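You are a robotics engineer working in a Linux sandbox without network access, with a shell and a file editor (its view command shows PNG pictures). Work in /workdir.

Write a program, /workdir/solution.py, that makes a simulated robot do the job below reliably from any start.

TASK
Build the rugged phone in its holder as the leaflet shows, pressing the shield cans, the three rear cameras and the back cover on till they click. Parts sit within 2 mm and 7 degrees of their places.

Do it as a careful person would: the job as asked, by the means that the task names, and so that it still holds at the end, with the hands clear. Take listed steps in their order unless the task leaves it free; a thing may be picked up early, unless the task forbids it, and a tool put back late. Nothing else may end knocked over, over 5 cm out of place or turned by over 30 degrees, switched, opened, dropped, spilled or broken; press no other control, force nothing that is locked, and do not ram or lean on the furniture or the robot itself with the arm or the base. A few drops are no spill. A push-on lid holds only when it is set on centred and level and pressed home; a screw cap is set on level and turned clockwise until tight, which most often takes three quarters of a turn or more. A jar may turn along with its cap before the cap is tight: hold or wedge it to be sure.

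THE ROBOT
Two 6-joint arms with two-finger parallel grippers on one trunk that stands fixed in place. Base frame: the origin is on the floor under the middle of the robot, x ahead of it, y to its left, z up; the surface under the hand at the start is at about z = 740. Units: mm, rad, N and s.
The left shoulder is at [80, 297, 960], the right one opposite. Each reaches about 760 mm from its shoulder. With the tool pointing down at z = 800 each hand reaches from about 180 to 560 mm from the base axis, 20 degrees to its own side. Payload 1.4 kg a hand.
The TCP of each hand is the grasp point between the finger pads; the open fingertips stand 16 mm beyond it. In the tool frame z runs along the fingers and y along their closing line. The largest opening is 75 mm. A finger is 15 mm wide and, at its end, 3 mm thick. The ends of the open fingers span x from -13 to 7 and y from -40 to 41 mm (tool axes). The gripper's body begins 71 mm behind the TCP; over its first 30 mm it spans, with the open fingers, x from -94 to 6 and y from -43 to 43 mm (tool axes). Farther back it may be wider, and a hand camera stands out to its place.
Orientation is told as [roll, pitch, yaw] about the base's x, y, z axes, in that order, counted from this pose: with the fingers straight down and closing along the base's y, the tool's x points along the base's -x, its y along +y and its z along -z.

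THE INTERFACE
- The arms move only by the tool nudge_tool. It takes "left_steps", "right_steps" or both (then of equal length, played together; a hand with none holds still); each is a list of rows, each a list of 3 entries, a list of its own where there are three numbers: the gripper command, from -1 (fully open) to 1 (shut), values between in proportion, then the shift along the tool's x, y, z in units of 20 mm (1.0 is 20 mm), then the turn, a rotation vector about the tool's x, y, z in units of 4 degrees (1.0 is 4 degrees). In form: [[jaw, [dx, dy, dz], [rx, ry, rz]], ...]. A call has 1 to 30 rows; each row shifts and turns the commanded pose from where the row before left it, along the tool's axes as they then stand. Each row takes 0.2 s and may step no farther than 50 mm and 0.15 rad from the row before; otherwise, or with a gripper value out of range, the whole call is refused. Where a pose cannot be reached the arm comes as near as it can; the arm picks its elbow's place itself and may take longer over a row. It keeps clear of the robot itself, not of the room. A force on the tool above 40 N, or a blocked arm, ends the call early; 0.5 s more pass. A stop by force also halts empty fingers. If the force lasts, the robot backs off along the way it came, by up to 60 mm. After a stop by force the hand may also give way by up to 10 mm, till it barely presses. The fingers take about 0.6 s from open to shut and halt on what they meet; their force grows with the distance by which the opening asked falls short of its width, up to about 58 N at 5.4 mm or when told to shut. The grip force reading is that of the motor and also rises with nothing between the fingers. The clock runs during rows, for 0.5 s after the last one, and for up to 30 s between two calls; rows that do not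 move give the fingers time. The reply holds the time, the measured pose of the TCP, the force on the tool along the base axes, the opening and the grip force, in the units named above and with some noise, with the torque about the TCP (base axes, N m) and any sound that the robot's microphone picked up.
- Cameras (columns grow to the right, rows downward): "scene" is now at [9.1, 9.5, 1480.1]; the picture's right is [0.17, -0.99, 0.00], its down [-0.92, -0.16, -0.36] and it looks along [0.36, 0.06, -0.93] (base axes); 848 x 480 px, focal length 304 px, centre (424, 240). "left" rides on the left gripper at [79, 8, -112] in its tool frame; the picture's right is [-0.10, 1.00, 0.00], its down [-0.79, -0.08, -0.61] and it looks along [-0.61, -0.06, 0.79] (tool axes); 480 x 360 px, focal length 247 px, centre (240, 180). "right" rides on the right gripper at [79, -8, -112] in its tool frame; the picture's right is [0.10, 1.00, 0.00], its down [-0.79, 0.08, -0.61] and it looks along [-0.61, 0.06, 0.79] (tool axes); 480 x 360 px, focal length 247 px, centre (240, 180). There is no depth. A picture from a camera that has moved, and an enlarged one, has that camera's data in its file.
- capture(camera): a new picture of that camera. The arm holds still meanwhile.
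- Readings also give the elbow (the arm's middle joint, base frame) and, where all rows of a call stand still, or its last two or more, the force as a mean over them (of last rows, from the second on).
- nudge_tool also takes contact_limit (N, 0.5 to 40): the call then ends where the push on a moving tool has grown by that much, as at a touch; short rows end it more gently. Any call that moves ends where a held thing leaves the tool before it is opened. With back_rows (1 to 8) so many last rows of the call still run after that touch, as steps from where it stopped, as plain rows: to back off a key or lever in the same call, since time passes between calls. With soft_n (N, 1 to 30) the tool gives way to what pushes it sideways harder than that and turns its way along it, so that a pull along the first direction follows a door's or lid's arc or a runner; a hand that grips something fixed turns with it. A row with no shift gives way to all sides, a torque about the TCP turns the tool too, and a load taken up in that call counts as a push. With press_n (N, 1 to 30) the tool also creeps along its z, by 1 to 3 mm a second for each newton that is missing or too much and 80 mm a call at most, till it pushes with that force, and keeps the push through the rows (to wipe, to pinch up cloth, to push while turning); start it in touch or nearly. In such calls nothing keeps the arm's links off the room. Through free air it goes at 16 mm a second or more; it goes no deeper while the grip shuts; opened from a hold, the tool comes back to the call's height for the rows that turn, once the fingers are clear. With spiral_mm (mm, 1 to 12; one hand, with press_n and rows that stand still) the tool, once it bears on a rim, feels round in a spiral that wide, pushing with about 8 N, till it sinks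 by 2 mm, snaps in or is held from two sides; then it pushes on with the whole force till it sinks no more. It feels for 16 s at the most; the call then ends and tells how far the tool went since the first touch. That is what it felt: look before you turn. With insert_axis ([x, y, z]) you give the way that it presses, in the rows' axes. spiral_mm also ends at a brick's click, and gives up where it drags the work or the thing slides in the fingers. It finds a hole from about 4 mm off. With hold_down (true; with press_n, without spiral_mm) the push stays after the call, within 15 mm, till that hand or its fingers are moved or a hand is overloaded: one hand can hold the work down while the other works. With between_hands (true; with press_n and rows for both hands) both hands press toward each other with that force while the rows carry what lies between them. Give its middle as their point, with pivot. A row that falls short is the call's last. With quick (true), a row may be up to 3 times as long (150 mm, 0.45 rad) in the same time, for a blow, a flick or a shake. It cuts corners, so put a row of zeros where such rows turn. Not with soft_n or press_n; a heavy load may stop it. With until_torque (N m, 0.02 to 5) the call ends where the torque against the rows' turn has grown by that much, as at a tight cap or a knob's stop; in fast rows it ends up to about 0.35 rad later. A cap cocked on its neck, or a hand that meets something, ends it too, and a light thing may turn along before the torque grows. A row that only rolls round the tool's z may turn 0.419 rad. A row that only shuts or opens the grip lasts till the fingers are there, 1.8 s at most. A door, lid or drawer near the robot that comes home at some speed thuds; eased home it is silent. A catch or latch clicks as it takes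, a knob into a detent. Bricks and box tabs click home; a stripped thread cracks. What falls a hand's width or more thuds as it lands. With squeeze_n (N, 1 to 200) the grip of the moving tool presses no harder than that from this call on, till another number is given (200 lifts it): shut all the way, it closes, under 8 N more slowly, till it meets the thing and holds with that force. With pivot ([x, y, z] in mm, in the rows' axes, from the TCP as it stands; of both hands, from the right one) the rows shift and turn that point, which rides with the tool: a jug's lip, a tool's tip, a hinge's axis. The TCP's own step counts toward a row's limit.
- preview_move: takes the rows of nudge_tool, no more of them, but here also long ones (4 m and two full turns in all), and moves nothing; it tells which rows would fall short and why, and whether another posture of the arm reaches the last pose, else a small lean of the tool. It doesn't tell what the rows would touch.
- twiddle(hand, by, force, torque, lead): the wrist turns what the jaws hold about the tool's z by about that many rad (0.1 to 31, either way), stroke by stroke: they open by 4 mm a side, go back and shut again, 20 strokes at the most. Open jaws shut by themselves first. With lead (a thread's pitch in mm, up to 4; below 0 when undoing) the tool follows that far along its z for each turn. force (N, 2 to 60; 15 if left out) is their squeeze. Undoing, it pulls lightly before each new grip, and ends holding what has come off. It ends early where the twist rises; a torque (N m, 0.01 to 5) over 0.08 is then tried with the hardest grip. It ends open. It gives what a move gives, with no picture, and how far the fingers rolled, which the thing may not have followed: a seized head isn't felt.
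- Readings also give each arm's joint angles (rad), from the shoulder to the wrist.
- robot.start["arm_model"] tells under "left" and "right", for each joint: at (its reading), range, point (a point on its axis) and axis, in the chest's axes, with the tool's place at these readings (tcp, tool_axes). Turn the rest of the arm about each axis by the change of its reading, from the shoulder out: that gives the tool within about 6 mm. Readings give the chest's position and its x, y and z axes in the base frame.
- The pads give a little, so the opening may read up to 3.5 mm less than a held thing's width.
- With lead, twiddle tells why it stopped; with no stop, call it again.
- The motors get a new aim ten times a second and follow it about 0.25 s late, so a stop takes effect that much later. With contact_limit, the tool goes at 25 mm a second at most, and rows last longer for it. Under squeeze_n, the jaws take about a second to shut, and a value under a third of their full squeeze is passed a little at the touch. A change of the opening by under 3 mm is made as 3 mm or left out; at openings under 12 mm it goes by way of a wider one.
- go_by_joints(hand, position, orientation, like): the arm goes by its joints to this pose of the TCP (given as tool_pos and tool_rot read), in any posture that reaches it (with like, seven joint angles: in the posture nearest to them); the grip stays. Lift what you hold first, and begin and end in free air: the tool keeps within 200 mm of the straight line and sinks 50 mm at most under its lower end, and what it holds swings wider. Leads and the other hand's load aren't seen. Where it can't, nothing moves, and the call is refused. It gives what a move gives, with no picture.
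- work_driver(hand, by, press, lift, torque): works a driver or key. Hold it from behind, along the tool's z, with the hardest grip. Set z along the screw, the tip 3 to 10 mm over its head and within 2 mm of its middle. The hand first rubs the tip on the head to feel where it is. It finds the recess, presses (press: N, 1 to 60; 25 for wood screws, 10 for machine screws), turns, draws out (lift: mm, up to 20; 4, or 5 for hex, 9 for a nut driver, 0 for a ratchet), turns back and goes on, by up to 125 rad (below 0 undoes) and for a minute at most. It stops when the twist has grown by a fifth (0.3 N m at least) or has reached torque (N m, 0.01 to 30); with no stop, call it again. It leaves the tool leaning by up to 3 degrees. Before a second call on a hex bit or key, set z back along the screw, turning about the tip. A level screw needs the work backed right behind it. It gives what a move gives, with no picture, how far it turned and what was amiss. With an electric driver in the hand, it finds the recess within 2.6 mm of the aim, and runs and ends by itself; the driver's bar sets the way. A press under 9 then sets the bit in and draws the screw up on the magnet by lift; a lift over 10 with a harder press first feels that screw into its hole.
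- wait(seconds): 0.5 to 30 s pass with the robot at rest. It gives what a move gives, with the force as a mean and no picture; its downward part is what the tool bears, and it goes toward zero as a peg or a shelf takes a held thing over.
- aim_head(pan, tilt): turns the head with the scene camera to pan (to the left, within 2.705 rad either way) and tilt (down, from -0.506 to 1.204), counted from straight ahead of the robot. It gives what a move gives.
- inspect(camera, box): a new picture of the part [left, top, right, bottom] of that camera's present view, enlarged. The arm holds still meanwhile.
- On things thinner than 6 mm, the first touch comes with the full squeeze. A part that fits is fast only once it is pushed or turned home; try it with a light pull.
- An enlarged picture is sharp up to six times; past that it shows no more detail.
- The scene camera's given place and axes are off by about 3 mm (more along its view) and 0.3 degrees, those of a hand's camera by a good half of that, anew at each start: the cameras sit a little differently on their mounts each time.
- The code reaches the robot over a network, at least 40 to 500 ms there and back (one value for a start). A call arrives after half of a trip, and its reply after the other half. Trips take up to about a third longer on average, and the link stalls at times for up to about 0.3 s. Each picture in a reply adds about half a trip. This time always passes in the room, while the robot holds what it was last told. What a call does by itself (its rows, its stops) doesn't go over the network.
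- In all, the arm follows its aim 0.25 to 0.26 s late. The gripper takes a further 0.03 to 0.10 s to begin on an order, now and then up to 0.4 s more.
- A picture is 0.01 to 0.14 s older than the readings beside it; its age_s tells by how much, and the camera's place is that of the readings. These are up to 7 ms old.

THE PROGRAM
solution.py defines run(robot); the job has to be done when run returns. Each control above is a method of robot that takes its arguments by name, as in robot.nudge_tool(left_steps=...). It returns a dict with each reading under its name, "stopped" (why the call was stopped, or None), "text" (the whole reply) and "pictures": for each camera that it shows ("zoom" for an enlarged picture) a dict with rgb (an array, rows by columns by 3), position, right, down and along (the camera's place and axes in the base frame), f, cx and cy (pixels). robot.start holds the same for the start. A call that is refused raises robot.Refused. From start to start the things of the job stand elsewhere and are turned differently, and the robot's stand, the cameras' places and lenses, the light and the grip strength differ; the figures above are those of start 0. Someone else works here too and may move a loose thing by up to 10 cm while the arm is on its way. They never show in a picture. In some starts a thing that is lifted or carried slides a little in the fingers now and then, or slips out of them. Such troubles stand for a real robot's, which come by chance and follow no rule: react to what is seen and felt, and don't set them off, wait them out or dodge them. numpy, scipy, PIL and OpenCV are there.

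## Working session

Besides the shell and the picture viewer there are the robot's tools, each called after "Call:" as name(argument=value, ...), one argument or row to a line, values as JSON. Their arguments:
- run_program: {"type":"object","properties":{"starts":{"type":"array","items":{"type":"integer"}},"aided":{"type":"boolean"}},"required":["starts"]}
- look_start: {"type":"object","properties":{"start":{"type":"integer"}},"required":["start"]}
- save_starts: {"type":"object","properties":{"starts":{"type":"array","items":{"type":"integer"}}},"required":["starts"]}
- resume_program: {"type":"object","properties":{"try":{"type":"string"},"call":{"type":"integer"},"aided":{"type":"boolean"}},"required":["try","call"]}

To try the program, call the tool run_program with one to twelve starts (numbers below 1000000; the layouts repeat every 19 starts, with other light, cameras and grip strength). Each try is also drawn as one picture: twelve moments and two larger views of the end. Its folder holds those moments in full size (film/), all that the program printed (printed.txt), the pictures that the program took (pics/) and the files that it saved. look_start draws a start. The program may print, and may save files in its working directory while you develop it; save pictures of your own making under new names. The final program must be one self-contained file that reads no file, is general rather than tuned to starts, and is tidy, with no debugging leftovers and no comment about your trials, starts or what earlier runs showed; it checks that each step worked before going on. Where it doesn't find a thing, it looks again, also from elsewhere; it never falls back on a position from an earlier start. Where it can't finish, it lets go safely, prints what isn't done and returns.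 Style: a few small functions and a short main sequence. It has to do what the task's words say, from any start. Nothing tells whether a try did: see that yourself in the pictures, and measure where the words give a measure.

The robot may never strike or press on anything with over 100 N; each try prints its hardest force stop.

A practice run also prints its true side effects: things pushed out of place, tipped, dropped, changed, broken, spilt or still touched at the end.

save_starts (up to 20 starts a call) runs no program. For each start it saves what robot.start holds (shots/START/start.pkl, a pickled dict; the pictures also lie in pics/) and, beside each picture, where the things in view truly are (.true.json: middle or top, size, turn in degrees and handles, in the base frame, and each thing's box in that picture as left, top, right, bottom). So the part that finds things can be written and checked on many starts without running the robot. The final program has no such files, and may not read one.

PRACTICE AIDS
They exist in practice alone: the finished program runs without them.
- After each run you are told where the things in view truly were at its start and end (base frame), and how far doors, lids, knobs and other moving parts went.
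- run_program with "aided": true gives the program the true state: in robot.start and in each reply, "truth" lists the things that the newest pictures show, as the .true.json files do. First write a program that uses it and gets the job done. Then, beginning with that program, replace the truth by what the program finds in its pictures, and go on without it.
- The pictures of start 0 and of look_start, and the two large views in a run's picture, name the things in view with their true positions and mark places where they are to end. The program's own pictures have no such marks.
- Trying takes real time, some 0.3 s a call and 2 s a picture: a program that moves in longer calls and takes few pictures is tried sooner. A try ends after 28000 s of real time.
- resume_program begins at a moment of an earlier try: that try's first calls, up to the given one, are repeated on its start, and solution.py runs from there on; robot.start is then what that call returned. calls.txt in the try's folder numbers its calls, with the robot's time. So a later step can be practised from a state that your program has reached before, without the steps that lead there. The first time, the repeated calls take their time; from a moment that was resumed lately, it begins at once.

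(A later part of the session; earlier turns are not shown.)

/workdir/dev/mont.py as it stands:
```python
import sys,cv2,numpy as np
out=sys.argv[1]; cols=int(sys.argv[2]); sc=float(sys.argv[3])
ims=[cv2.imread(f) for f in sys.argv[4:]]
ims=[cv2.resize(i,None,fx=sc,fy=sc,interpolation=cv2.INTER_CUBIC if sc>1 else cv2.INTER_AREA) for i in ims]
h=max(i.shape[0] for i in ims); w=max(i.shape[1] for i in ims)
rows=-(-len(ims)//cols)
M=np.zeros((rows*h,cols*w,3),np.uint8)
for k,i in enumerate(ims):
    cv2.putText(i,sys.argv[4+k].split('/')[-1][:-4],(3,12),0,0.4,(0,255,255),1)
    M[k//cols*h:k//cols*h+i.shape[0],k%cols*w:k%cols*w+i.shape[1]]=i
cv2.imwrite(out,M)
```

Call:
run_program(
  starts=[14,2,18,16],
  aided=true,
)

```text
start 14: the program ran to its end; ended at 10 s after 17 calls; force stops 0; side effects: none; picture: runs/007_start14/film.png
truly, at the start (base frame, mm): earpiece middle [553.0, 261.0, 759.0], turned 0.0 degrees; selfie camera middle [553.0, 311.0, 759.0], turned -90.0 degrees; headphone socket middle [553.0, 358.0, 759.0], turned -90.0 degrees; loudspeaker middle [553.0, -219.0, 759.0], turned -90.0 degrees; vibration motor middle [553.0, -279.0, 759.0], turned -90.0 degrees; sim reader middle [488.0, -219.0, 759.0], turned 0.0 degrees; antenna strip middle [498.0, -279.0, 759.0], turned -90.0 degrees; antenna strip middle [453.0, -279.0, 759.0], turned -90.0 degrees; main board middle [513.0, 196.0, 758.0], turned -90.0 degrees; camera bracket middle [464.0, 213.0, 756.0], turned 73.0 degrees; charge port board middle [383.0, -219.0, 758.0], turned -90.0 degrees; port guard middle [383.0, -279.0, 759.0], turned -90.0 degrees; flat battery middle [523.0, -132.0, 760.0], turned -90.0 degrees; charging coil middle [388.0, -134.0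, 758.0], turned -90.0 degrees; long shield can middle [483.0, 261.0, 758.0], turned -90.0 degrees; short shield can middle [483.0, 311.0, 758.0], turned 0.0 degrees
truly, at the end (base frame, mm): earpiece middle [553.0, 261.0, 759.0], turned 0.0 degrees; selfie camera middle [553.0, 311.0, 759.0], turned -90.0 degrees; headphone socket middle [553.0, 358.0, 759.0], turned -90.0 degrees; loudspeaker middle [553.0, -219.0, 759.0], turned -90.0 degrees; vibration motor middle [553.0, -279.0, 759.0], turned -90.0 degrees; sim reader middle [488.0, -219.0, 759.0], turned 0.0 degrees; antenna strip middle [498.0, -279.0, 759.0], turned -90.0 degrees; antenna strip middle [453.0, -279.0, 759.0], turned -90.0 degrees; main board middle [513.0, 196.0, 758.0], turned -90.0 degrees; camera bracket middle [464.0, 213.0, 756.0], turned 73.0 degrees; charge port board middle [383.0, -219.0, 758.0], turned -90.0 degrees; port guard middle [383.0, -279.0, 759.0], turned -90.0 degrees; flat battery middle [523.0, -132.0, 760.0], turned -90.0 degrees; charging coil middle [388.0, -134.0, 758.0], turned -90.0 degrees; long shield can middle [483.0, 261.0, 758.0], turned -90.0 degrees; short shield can middle [483.0, 311.0, 758.0], turned 0.0 degrees

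start 2: the program ran to its end; ended at 9 s after 17 calls; force stops 0; side effects: none; picture: runs/007_start2/film.png
truly, at the start (base frame, mm): earpiece middle [553.0, 211.0, 759.0], turned 0.0 degrees; selfie camera middle [553.0, 261.0, 759.0], turned -90.0 degrees; headphone socket middle [553.0, 308.0, 759.0], turned -90.0 degrees; loudspeaker middle [553.0, -269.0, 759.0], turned -90.0 degrees; vibration motor middle [553.0, -329.0, 759.0], turned -90.0 degrees; sim reader middle [488.0, -269.0, 759.0], turned 0.0 degrees; antenna strip middle [498.0, -329.0, 759.0], turned -90.0 degrees; antenna strip middle [453.0, -329.0, 759.0], turned -90.0 degrees; main board middle [513.0, 146.0, 758.0], turned -90.0 degrees; camera bracket middle [354.0, 327.0, 751.0], turned 157.0 degrees; charge port board middle [383.0, -269.0, 758.0], turned -90.0 degrees; port guard middle [383.0, -329.0, 759.0], turned -90.0 degrees; flat battery middle [523.0, -182.0, 760.0], turned -90.0 degrees; charging coil middle [388.0, -184.0, 758.0], turned -90.0 degrees; long shield can middle [483.0, 211.0, 758.0], turned -90.0 degrees; short shield can middle [483.0, 261.0, 758.0], turned 0.0 degrees
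truly, at the end (base frame, mm): earpiece middle [553.0, 211.0, 759.0], turned 0.0 degrees; selfie camera middle [553.0, 261.0, 759.0], turned -90.0 degrees; headphone socket middle [553.0, 308.0, 759.0], turned -90.0 degrees; loudspeaker middle [553.0, -269.0, 759.0], turned -90.0 degrees; vibration motor middle [553.0, -329.0, 759.0], turned -90.0 degrees; sim reader middle [488.0, -269.0, 759.0], turned 0.0 degrees; antenna strip middle [498.0, -329.0, 759.0], turned -90.0 degrees; antenna strip middle [453.0, -329.0, 759.0], turned -90.0 degrees; main board middle [513.0, 146.0, 758.0], turned -90.0 degrees; camera bracket middle [354.0, 327.0, 751.0], turned 157.0 degrees; charge port board middle [383.0, -269.0, 758.0], turned -90.0 degrees; port guard middle [383.0, -329.0, 759.0], turned -90.0 degrees; flat battery middle [523.0, -182.0, 760.0], turned -90.0 degrees; charging coil middle [388.0, -184.0, 758.0], turned -90.0 degrees; long shield can middle [483.0, 211.0, 758.0], turned -90.0 degrees; large camera middle [413.0, 211.0, 760.0], turned -90.0 degrees

start 18: the program ran to its end; ended at 12 s after 17 calls; force stops 0; side effects: none; picture: runs/007_start18/film.png
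truly, at the start (base frame, mm): earpiece middle [553.0, 311.0, 759.0], turned 0.0 degrees; selfie camera middle [553.0, 361.0, 759.0], turned -90.0 degrees; headphone socket middle [553.0, 408.0, 759.0], turned -90.0 degrees; loudspeaker middle [553.0, -169.0, 759.0], turned -90.0 degrees; vibration motor middle [553.0, -229.0, 759.0], turned -90.0 degrees; sim reader middle [488.0, -169.0, 759.0], turned 0.0 degrees; antenna strip middle [453.0, -229.0, 759.0], turned -90.0 degrees; main board middle [513.0, 246.0, 758.0], turned -90.0 degrees; camera bracket middle [328.0, 305.0, 751.0], turned -129.0 degrees; charge port board middle [383.0, -169.0, 758.0], turned -90.0 degrees; port guard middle [383.0, -229.0, 759.0], turned -90.0 degrees; flat battery middle [523.0, -82.0, 760.0], turned -90.0 degrees; charging coil middle [388.0, -84.0, 758.0], turned -90.0 degrees; long shield can middle [483.0, 311.0, 758.0], turned -90.0 degrees; short shield can middle [483.0, 361.0, 758.0], turned 0.0 degrees; large camera middle [413.0, 311.0, 760.0], turned -90.0 degrees
truly, at the end (base frame, mm): earpiece middle [553.0, 311.0, 759.0], turned 0.0 degrees; selfie camera middle [553.0, 361.0, 759.0], turned -90.0 degrees; headphone socket middle [553.0, 408.0, 759.0], turned -90.0 degrees; loudspeaker middle [553.0, -169.0, 759.0], turned -90.0 degrees; vibration motor middle [553.0, -229.0, 759.0], turned -90.0 degrees; sim reader middle [488.0, -169.0, 759.0], turned 0.0 degrees; main board middle [513.0, 246.0, 758.0], turned -90.0 degrees; camera bracket middle [328.0, 305.0, 751.0], turned -129.0 degrees; charge port board middle [383.0, -169.0, 758.0], turned -90.0 degrees; port guard middle [383.0, -229.0, 759.0], turned -90.0 degrees; flat battery middle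 [523.0, -82.0, 760.0], turned -90.0 degrees; charging coil middle [388.0, -84.0, 758.0], turned -90.0 degrees; long shield can middle [483.0, 311.0, 758.0], turned -90.0 degrees; short shield can middle [483.0, 361.0, 758.0], turned 0.0 degrees; large camera middle [413.0, 311.0, 760.0], turned -90.0 degrees; medium camera middle [413.0, 361.0, 760.0], turned -90.0 degrees

start 16: the program ran to its end; ended at 10 s after 17 calls; force stops 0; side effects: none; picture: runs/007_start16/film.png
truly, at the start (base frame, mm): earpiece middle [503.0, 261.0, 759.0], turned 0.0 degrees; selfie camera middle [503.0, 311.0, 759.0], turned -90.0 degrees; headphone socket middle [503.0, 358.0, 759.0], turned -90.0 degrees; loudspeaker middle [503.0, -219.0, 759.0], turned -90.0 degrees; vibration motor middle [503.0, -279.0, 759.0], turned -90.0 degrees; sim reader middle [438.0, -219.0, 759.0], turned 0.0 degrees; antenna strip middle [448.0, -279.0, 759.0], turned -90.0 degrees; antenna strip middle [403.0, -279.0, 759.0], turned -90.0 degrees; main board middle [463.0, 196.0, 758.0], turned -90.0 degrees; camera bracket middle [284.0, 375.0, 751.0], turned 47.0 degrees; charge port board middle [333.0, -219.0, 758.0], turned -90.0 degrees; port guard middle [333.0, -279.0, 759.0], turned -90.0 degrees; flat battery middle [473.0, -132.0, 760.0], turned -90.0 degrees; charging coil middle [338.0, -134.0, 758.0], turned -90.0 degrees; long shield can middle [433.0, 261.0, 758.0], turned -90.0 degrees; short shield can middle [433.0, 311.0, 758.0], turned 0.0 degrees
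truly, at the end (base frame, mm): earpiece middle [503.0, 261.0, 759.0], turned 0.0 degrees; selfie camera middle [503.0, 311.0, 759.0], turned -90.0 degrees; headphone socket middle [503.0, 358.0, 759.0], turned -90.0 degrees; loudspeaker middle [503.0, -219.0, 759.0], turned -90.0 degrees; vibration motor middle [503.0, -279.0, 759.0], turned -90.0 degrees; sim reader middle [438.0, -219.0, 759.0], turned 0.0 degrees; antenna strip middle [448.0, -279.0, 759.0], turned -90.0 degrees; antenna strip middle [403.0, -279.0, 759.0], turned -90.0 degrees; main board middle [463.0, 196.0, 758.0], turned -90.0 degrees; camera bracket middle [284.0, 375.0, 751.0], turned 47.0 degrees; charge port board middle [333.0, -219.0, 758.0], turned -90.0 degrees; port guard middle [333.0, -279.0, 759.0], turned -90.0 degrees; flat battery middle [473.0, -132.0, 760.0], turned -90.0 degrees; charging coil middle [338.0, -134.0, 758.0], turned -90.0 degrees; long shield can middle [433.0, 261.0, 758.0], turned -90.0 degrees; short shield can middle [433.0, 311.0, 758.0], turned 0.0 degrees
```

```bash
cd /workdir; ls runs; ls runs/007*/pics | tr '\n' ' '
```

```text
002_start1
003_start14
004_start6
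005_start0
006_start0
007_start14
007_start16
007_start18
007_start2
runs/007_start14/pics: 000_left.json 000_left.png 000_right.json 000_right.png 000_scene.json 000_scene.png 004_scene.json 004_scene.png 005_zoom.json 005_zoom.png 006_zoom.json 006_zoom.png 007_zoom.json 007_zoom.png 008_zoom.json 008_zoom.png 009_zoom.json 009_zoom.png 010_zoom.json 010_zoom.png 011_zoom.json 011_zoom.png 012_zoom.json 012_zoom.png 013_zoom.json 013_zoom.png 014_zoom.json 014_zoom.png 015_zoom.json 015_zoom.png 016_zoom.json 016_zoom.png 017_zoom.json 017_zoom.png 018_zoom.json 018_zoom.png  runs/007_start16/pics: 000_left.json 000_left.png 000_right.json 000_right.png 000_scene.json 000_scene.png 004_scene.json 004_scene.png 005_zoom.json 005_zoom.png 006_zoom.json 006_zoom.png 007_zoom.json 007_zoom.png 008_zoom.json 008_zoom.png 009_zoom.json 009_zoom.png 010_zoom.json 010_zoom.png 011_zoom.json 011_zoom.png 012_zoom.json 012_zoom.png 013_zoom.json 013_zoom.png 014_zoom.json 014_zoom.png 015_zoom.json 015_zoom.png 016_zoom.json 016_zoom.png 017_zoom.json 017_zoom.png 018_zoom.json 018_zoom.png  runs/007_start18/pics: 000_left.json 000_left.png 000_right.json 000_right.png 000_scene.json 000_scene.png 003_scene.json 003_scene.png 004_zoom.json 004_zoom.png 005_zoom.json 005_zoom.png 006_zoom.json 006_zoom.png 007_zoom.json 007_zoom.png 008_zoom.json 008_zoom.png 009_zoom.json 009_zoom.png 010_zoom.json 010_zoom.png 011_zoom.json 011_zoom.png 012_zoom.json 012_zoom.png 014_zoom.json 014_zoom.png 015_zoom.json 015_zoom.png 016_zoom.json 016_zoom.png 017_zoom.json 017_zoom.png 018_zoom.json 018_zoom.png  runs/007_start2/pics: 000_left.json 000_left.png 000_right.json 000_right.png 000_scene.json 000_scene.png 004_scene.json 004_scene.png 005_zoom.json 005_zoom.png 006_zoom.json 006_zoom.png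 007_zoom.json 007_zoom.png 008_zoom.json 008_zoom.png 009_zoom.json 009_zoom.png 010_zoom.json 010_zoom.png 011_zoom.json 011_zoom.png 012_zoom.json 012_zoom.png 013_zoom.json 013_zoom.png 014_zoom.json 014_zoom.png 015_zoom.json 015_zoom.png 016_zoom.json 016_zoom.png 017_zoom.json 017_zoom.png 018_zoom.json 018_zoom.png 
```

```bash
cd /workdir; python3 dev/mont.py v/a.png 2 1 runs/007_start14/pics/0{05,08,09,11,12,13,15,16}*.png
```

```text
(no output)
```

View /workdir/v/a.png

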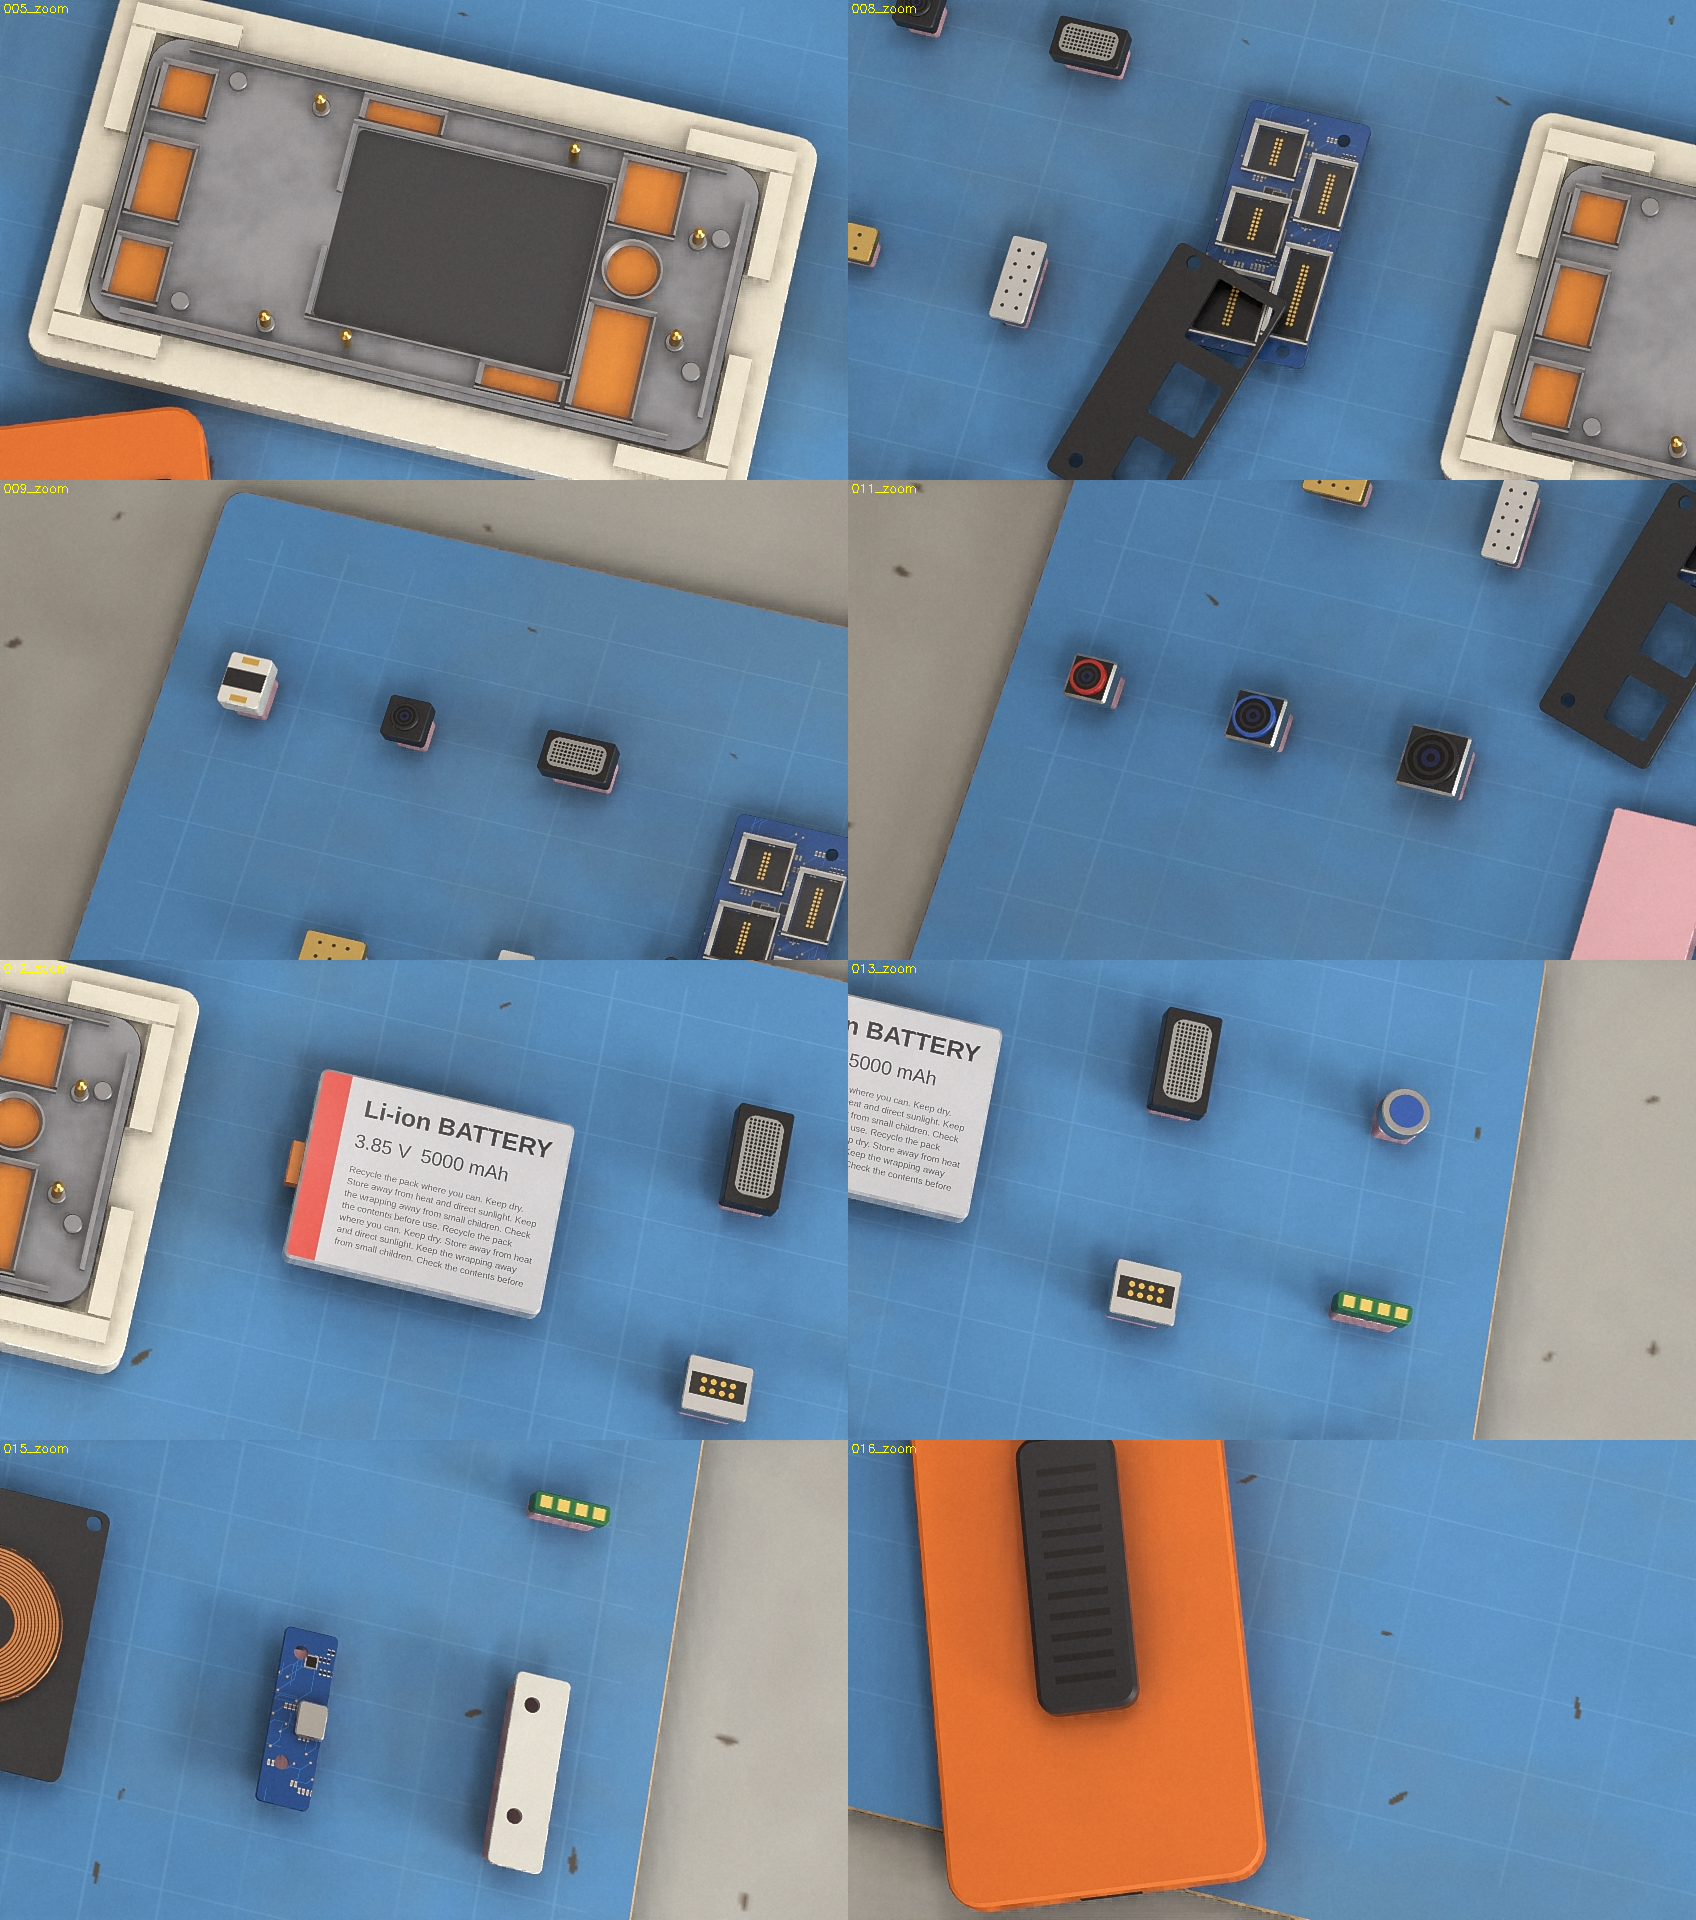

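```bash
cd /workdir; python3 dev/mont.py v/b.png 2 1 runs/007_start2/pics/0{05,08,11,12,13,14,15,16}*.png
```

```text
(no output)
```

View /workdir/v/b.png

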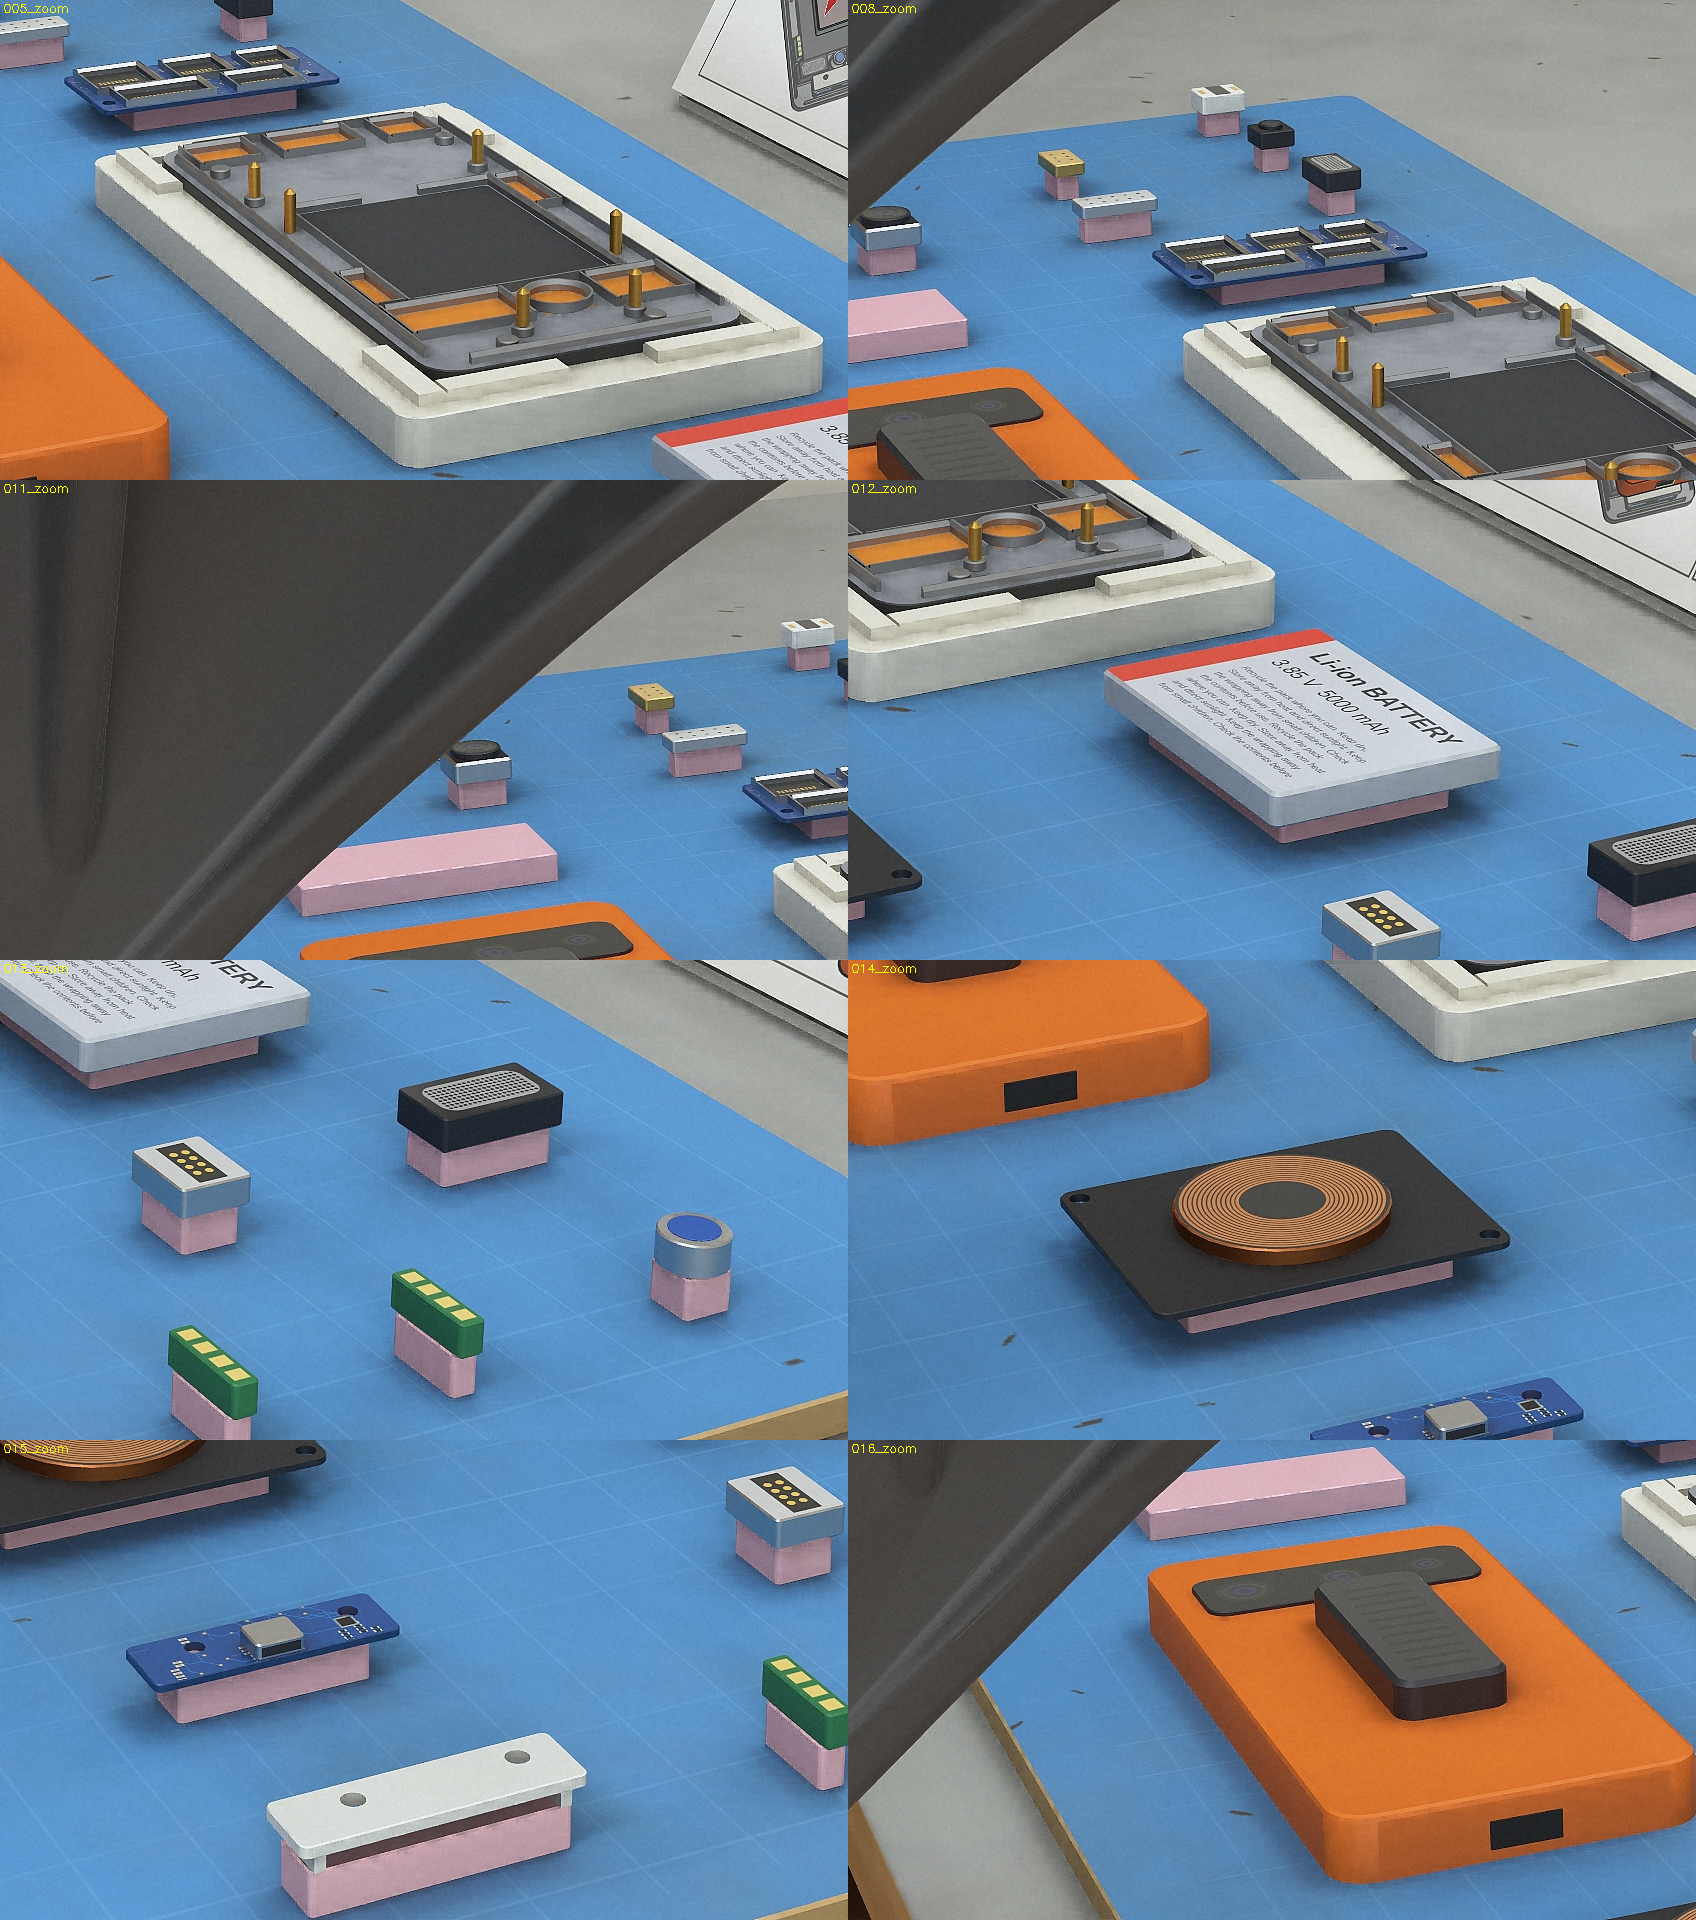

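```bash
cd /workdir; cat > dev/tools.py <<'E'
import json,cv2,numpy as np,glob,pickle,os
from scipy.spatial.transform import Rotation as Rot
ORG={0:(410,86),1:(560,-64),2:(510,-14),3:(410,-14),4:(460,86),5:(460,86),6:(510,-14),7:(460,86),8:(460,36),9:(510,86),10:(410,86),11:(460,-14),12:(560,136),13:(410,86),14:(510,36),15:(510,-14),16:(460,36),17:(510,136),18:(510,86)}
def load(f,start=None):
    f=f.replace('.png','').replace('.json','')
    c=json.load(open(f+'.json')); c['rgb']=cv2.imread(f+'.png')[...,::-1].copy()
    for k in('position','right','down','along'): c[k]=np.array(c[k],float)
    if start is not None: c['position']=c['position']-[*ORG[start%19],748]
    return c
def proj(c,P):
    d=np.asarray(P,float)-c['position']; z=d@c['along']
    return np.stack([c['cx']+c['f']*(d@c['right'])/z,c['cy']+c['f']*(d@c['down'])/z],-1)
def rect(c,z,x0,x1,y0,y1,s=8,grid=5,off=0.5):
    # picture up = +x, left = +y
    xs=np.arange(x1,x0,-1/s)-0.5/s; ys=np.arange(y1,y0,-1/s)-0.5/s
    P=np.stack(np.broadcast_arrays(xs[:,None],ys[None,:],z),-1)
    uv=(proj(c,P)-off).astype(np.float32)
    im=cv2.remap(c['rgb'],uv[...,0],uv[...,1],cv2.INTER_CUBIC)[...,::-1].copy()
    if grid:
        for x in range(int(np.ceil(x0/grid))*grid,int(x1)+1,grid):
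            for y in range(int(np.ceil(y0/grid))*grid,int(y1)+1,grid):
                cv2.circle(im,(int((y1-y)*s),int((x1-x)*s)),1,(0,255,0) if x%10 or y%10 else (0,0,255),-1)
            if x%10==0: cv2.putText(im,str(x),(0,int((x1-x)*s)+4),0,0.4,(0,255,255),1)
        for y in range(int(np.ceil(y0/10))*10,int(y1)+1,10): cv2.putText(im,str(y),(int((y1-y)*s)-10,12),0,0.4,(0,255,255),1)
    return im
E
python3 -c "
import sys; sys.path.insert(0,'dev')
from tools import *
c=load('runs/007_start14/pics/005_zoom',14)
cv2.imwrite('v/a.png',rect(c,17,-58,58,-103,103,8))
"
```

```text
(no output)
```

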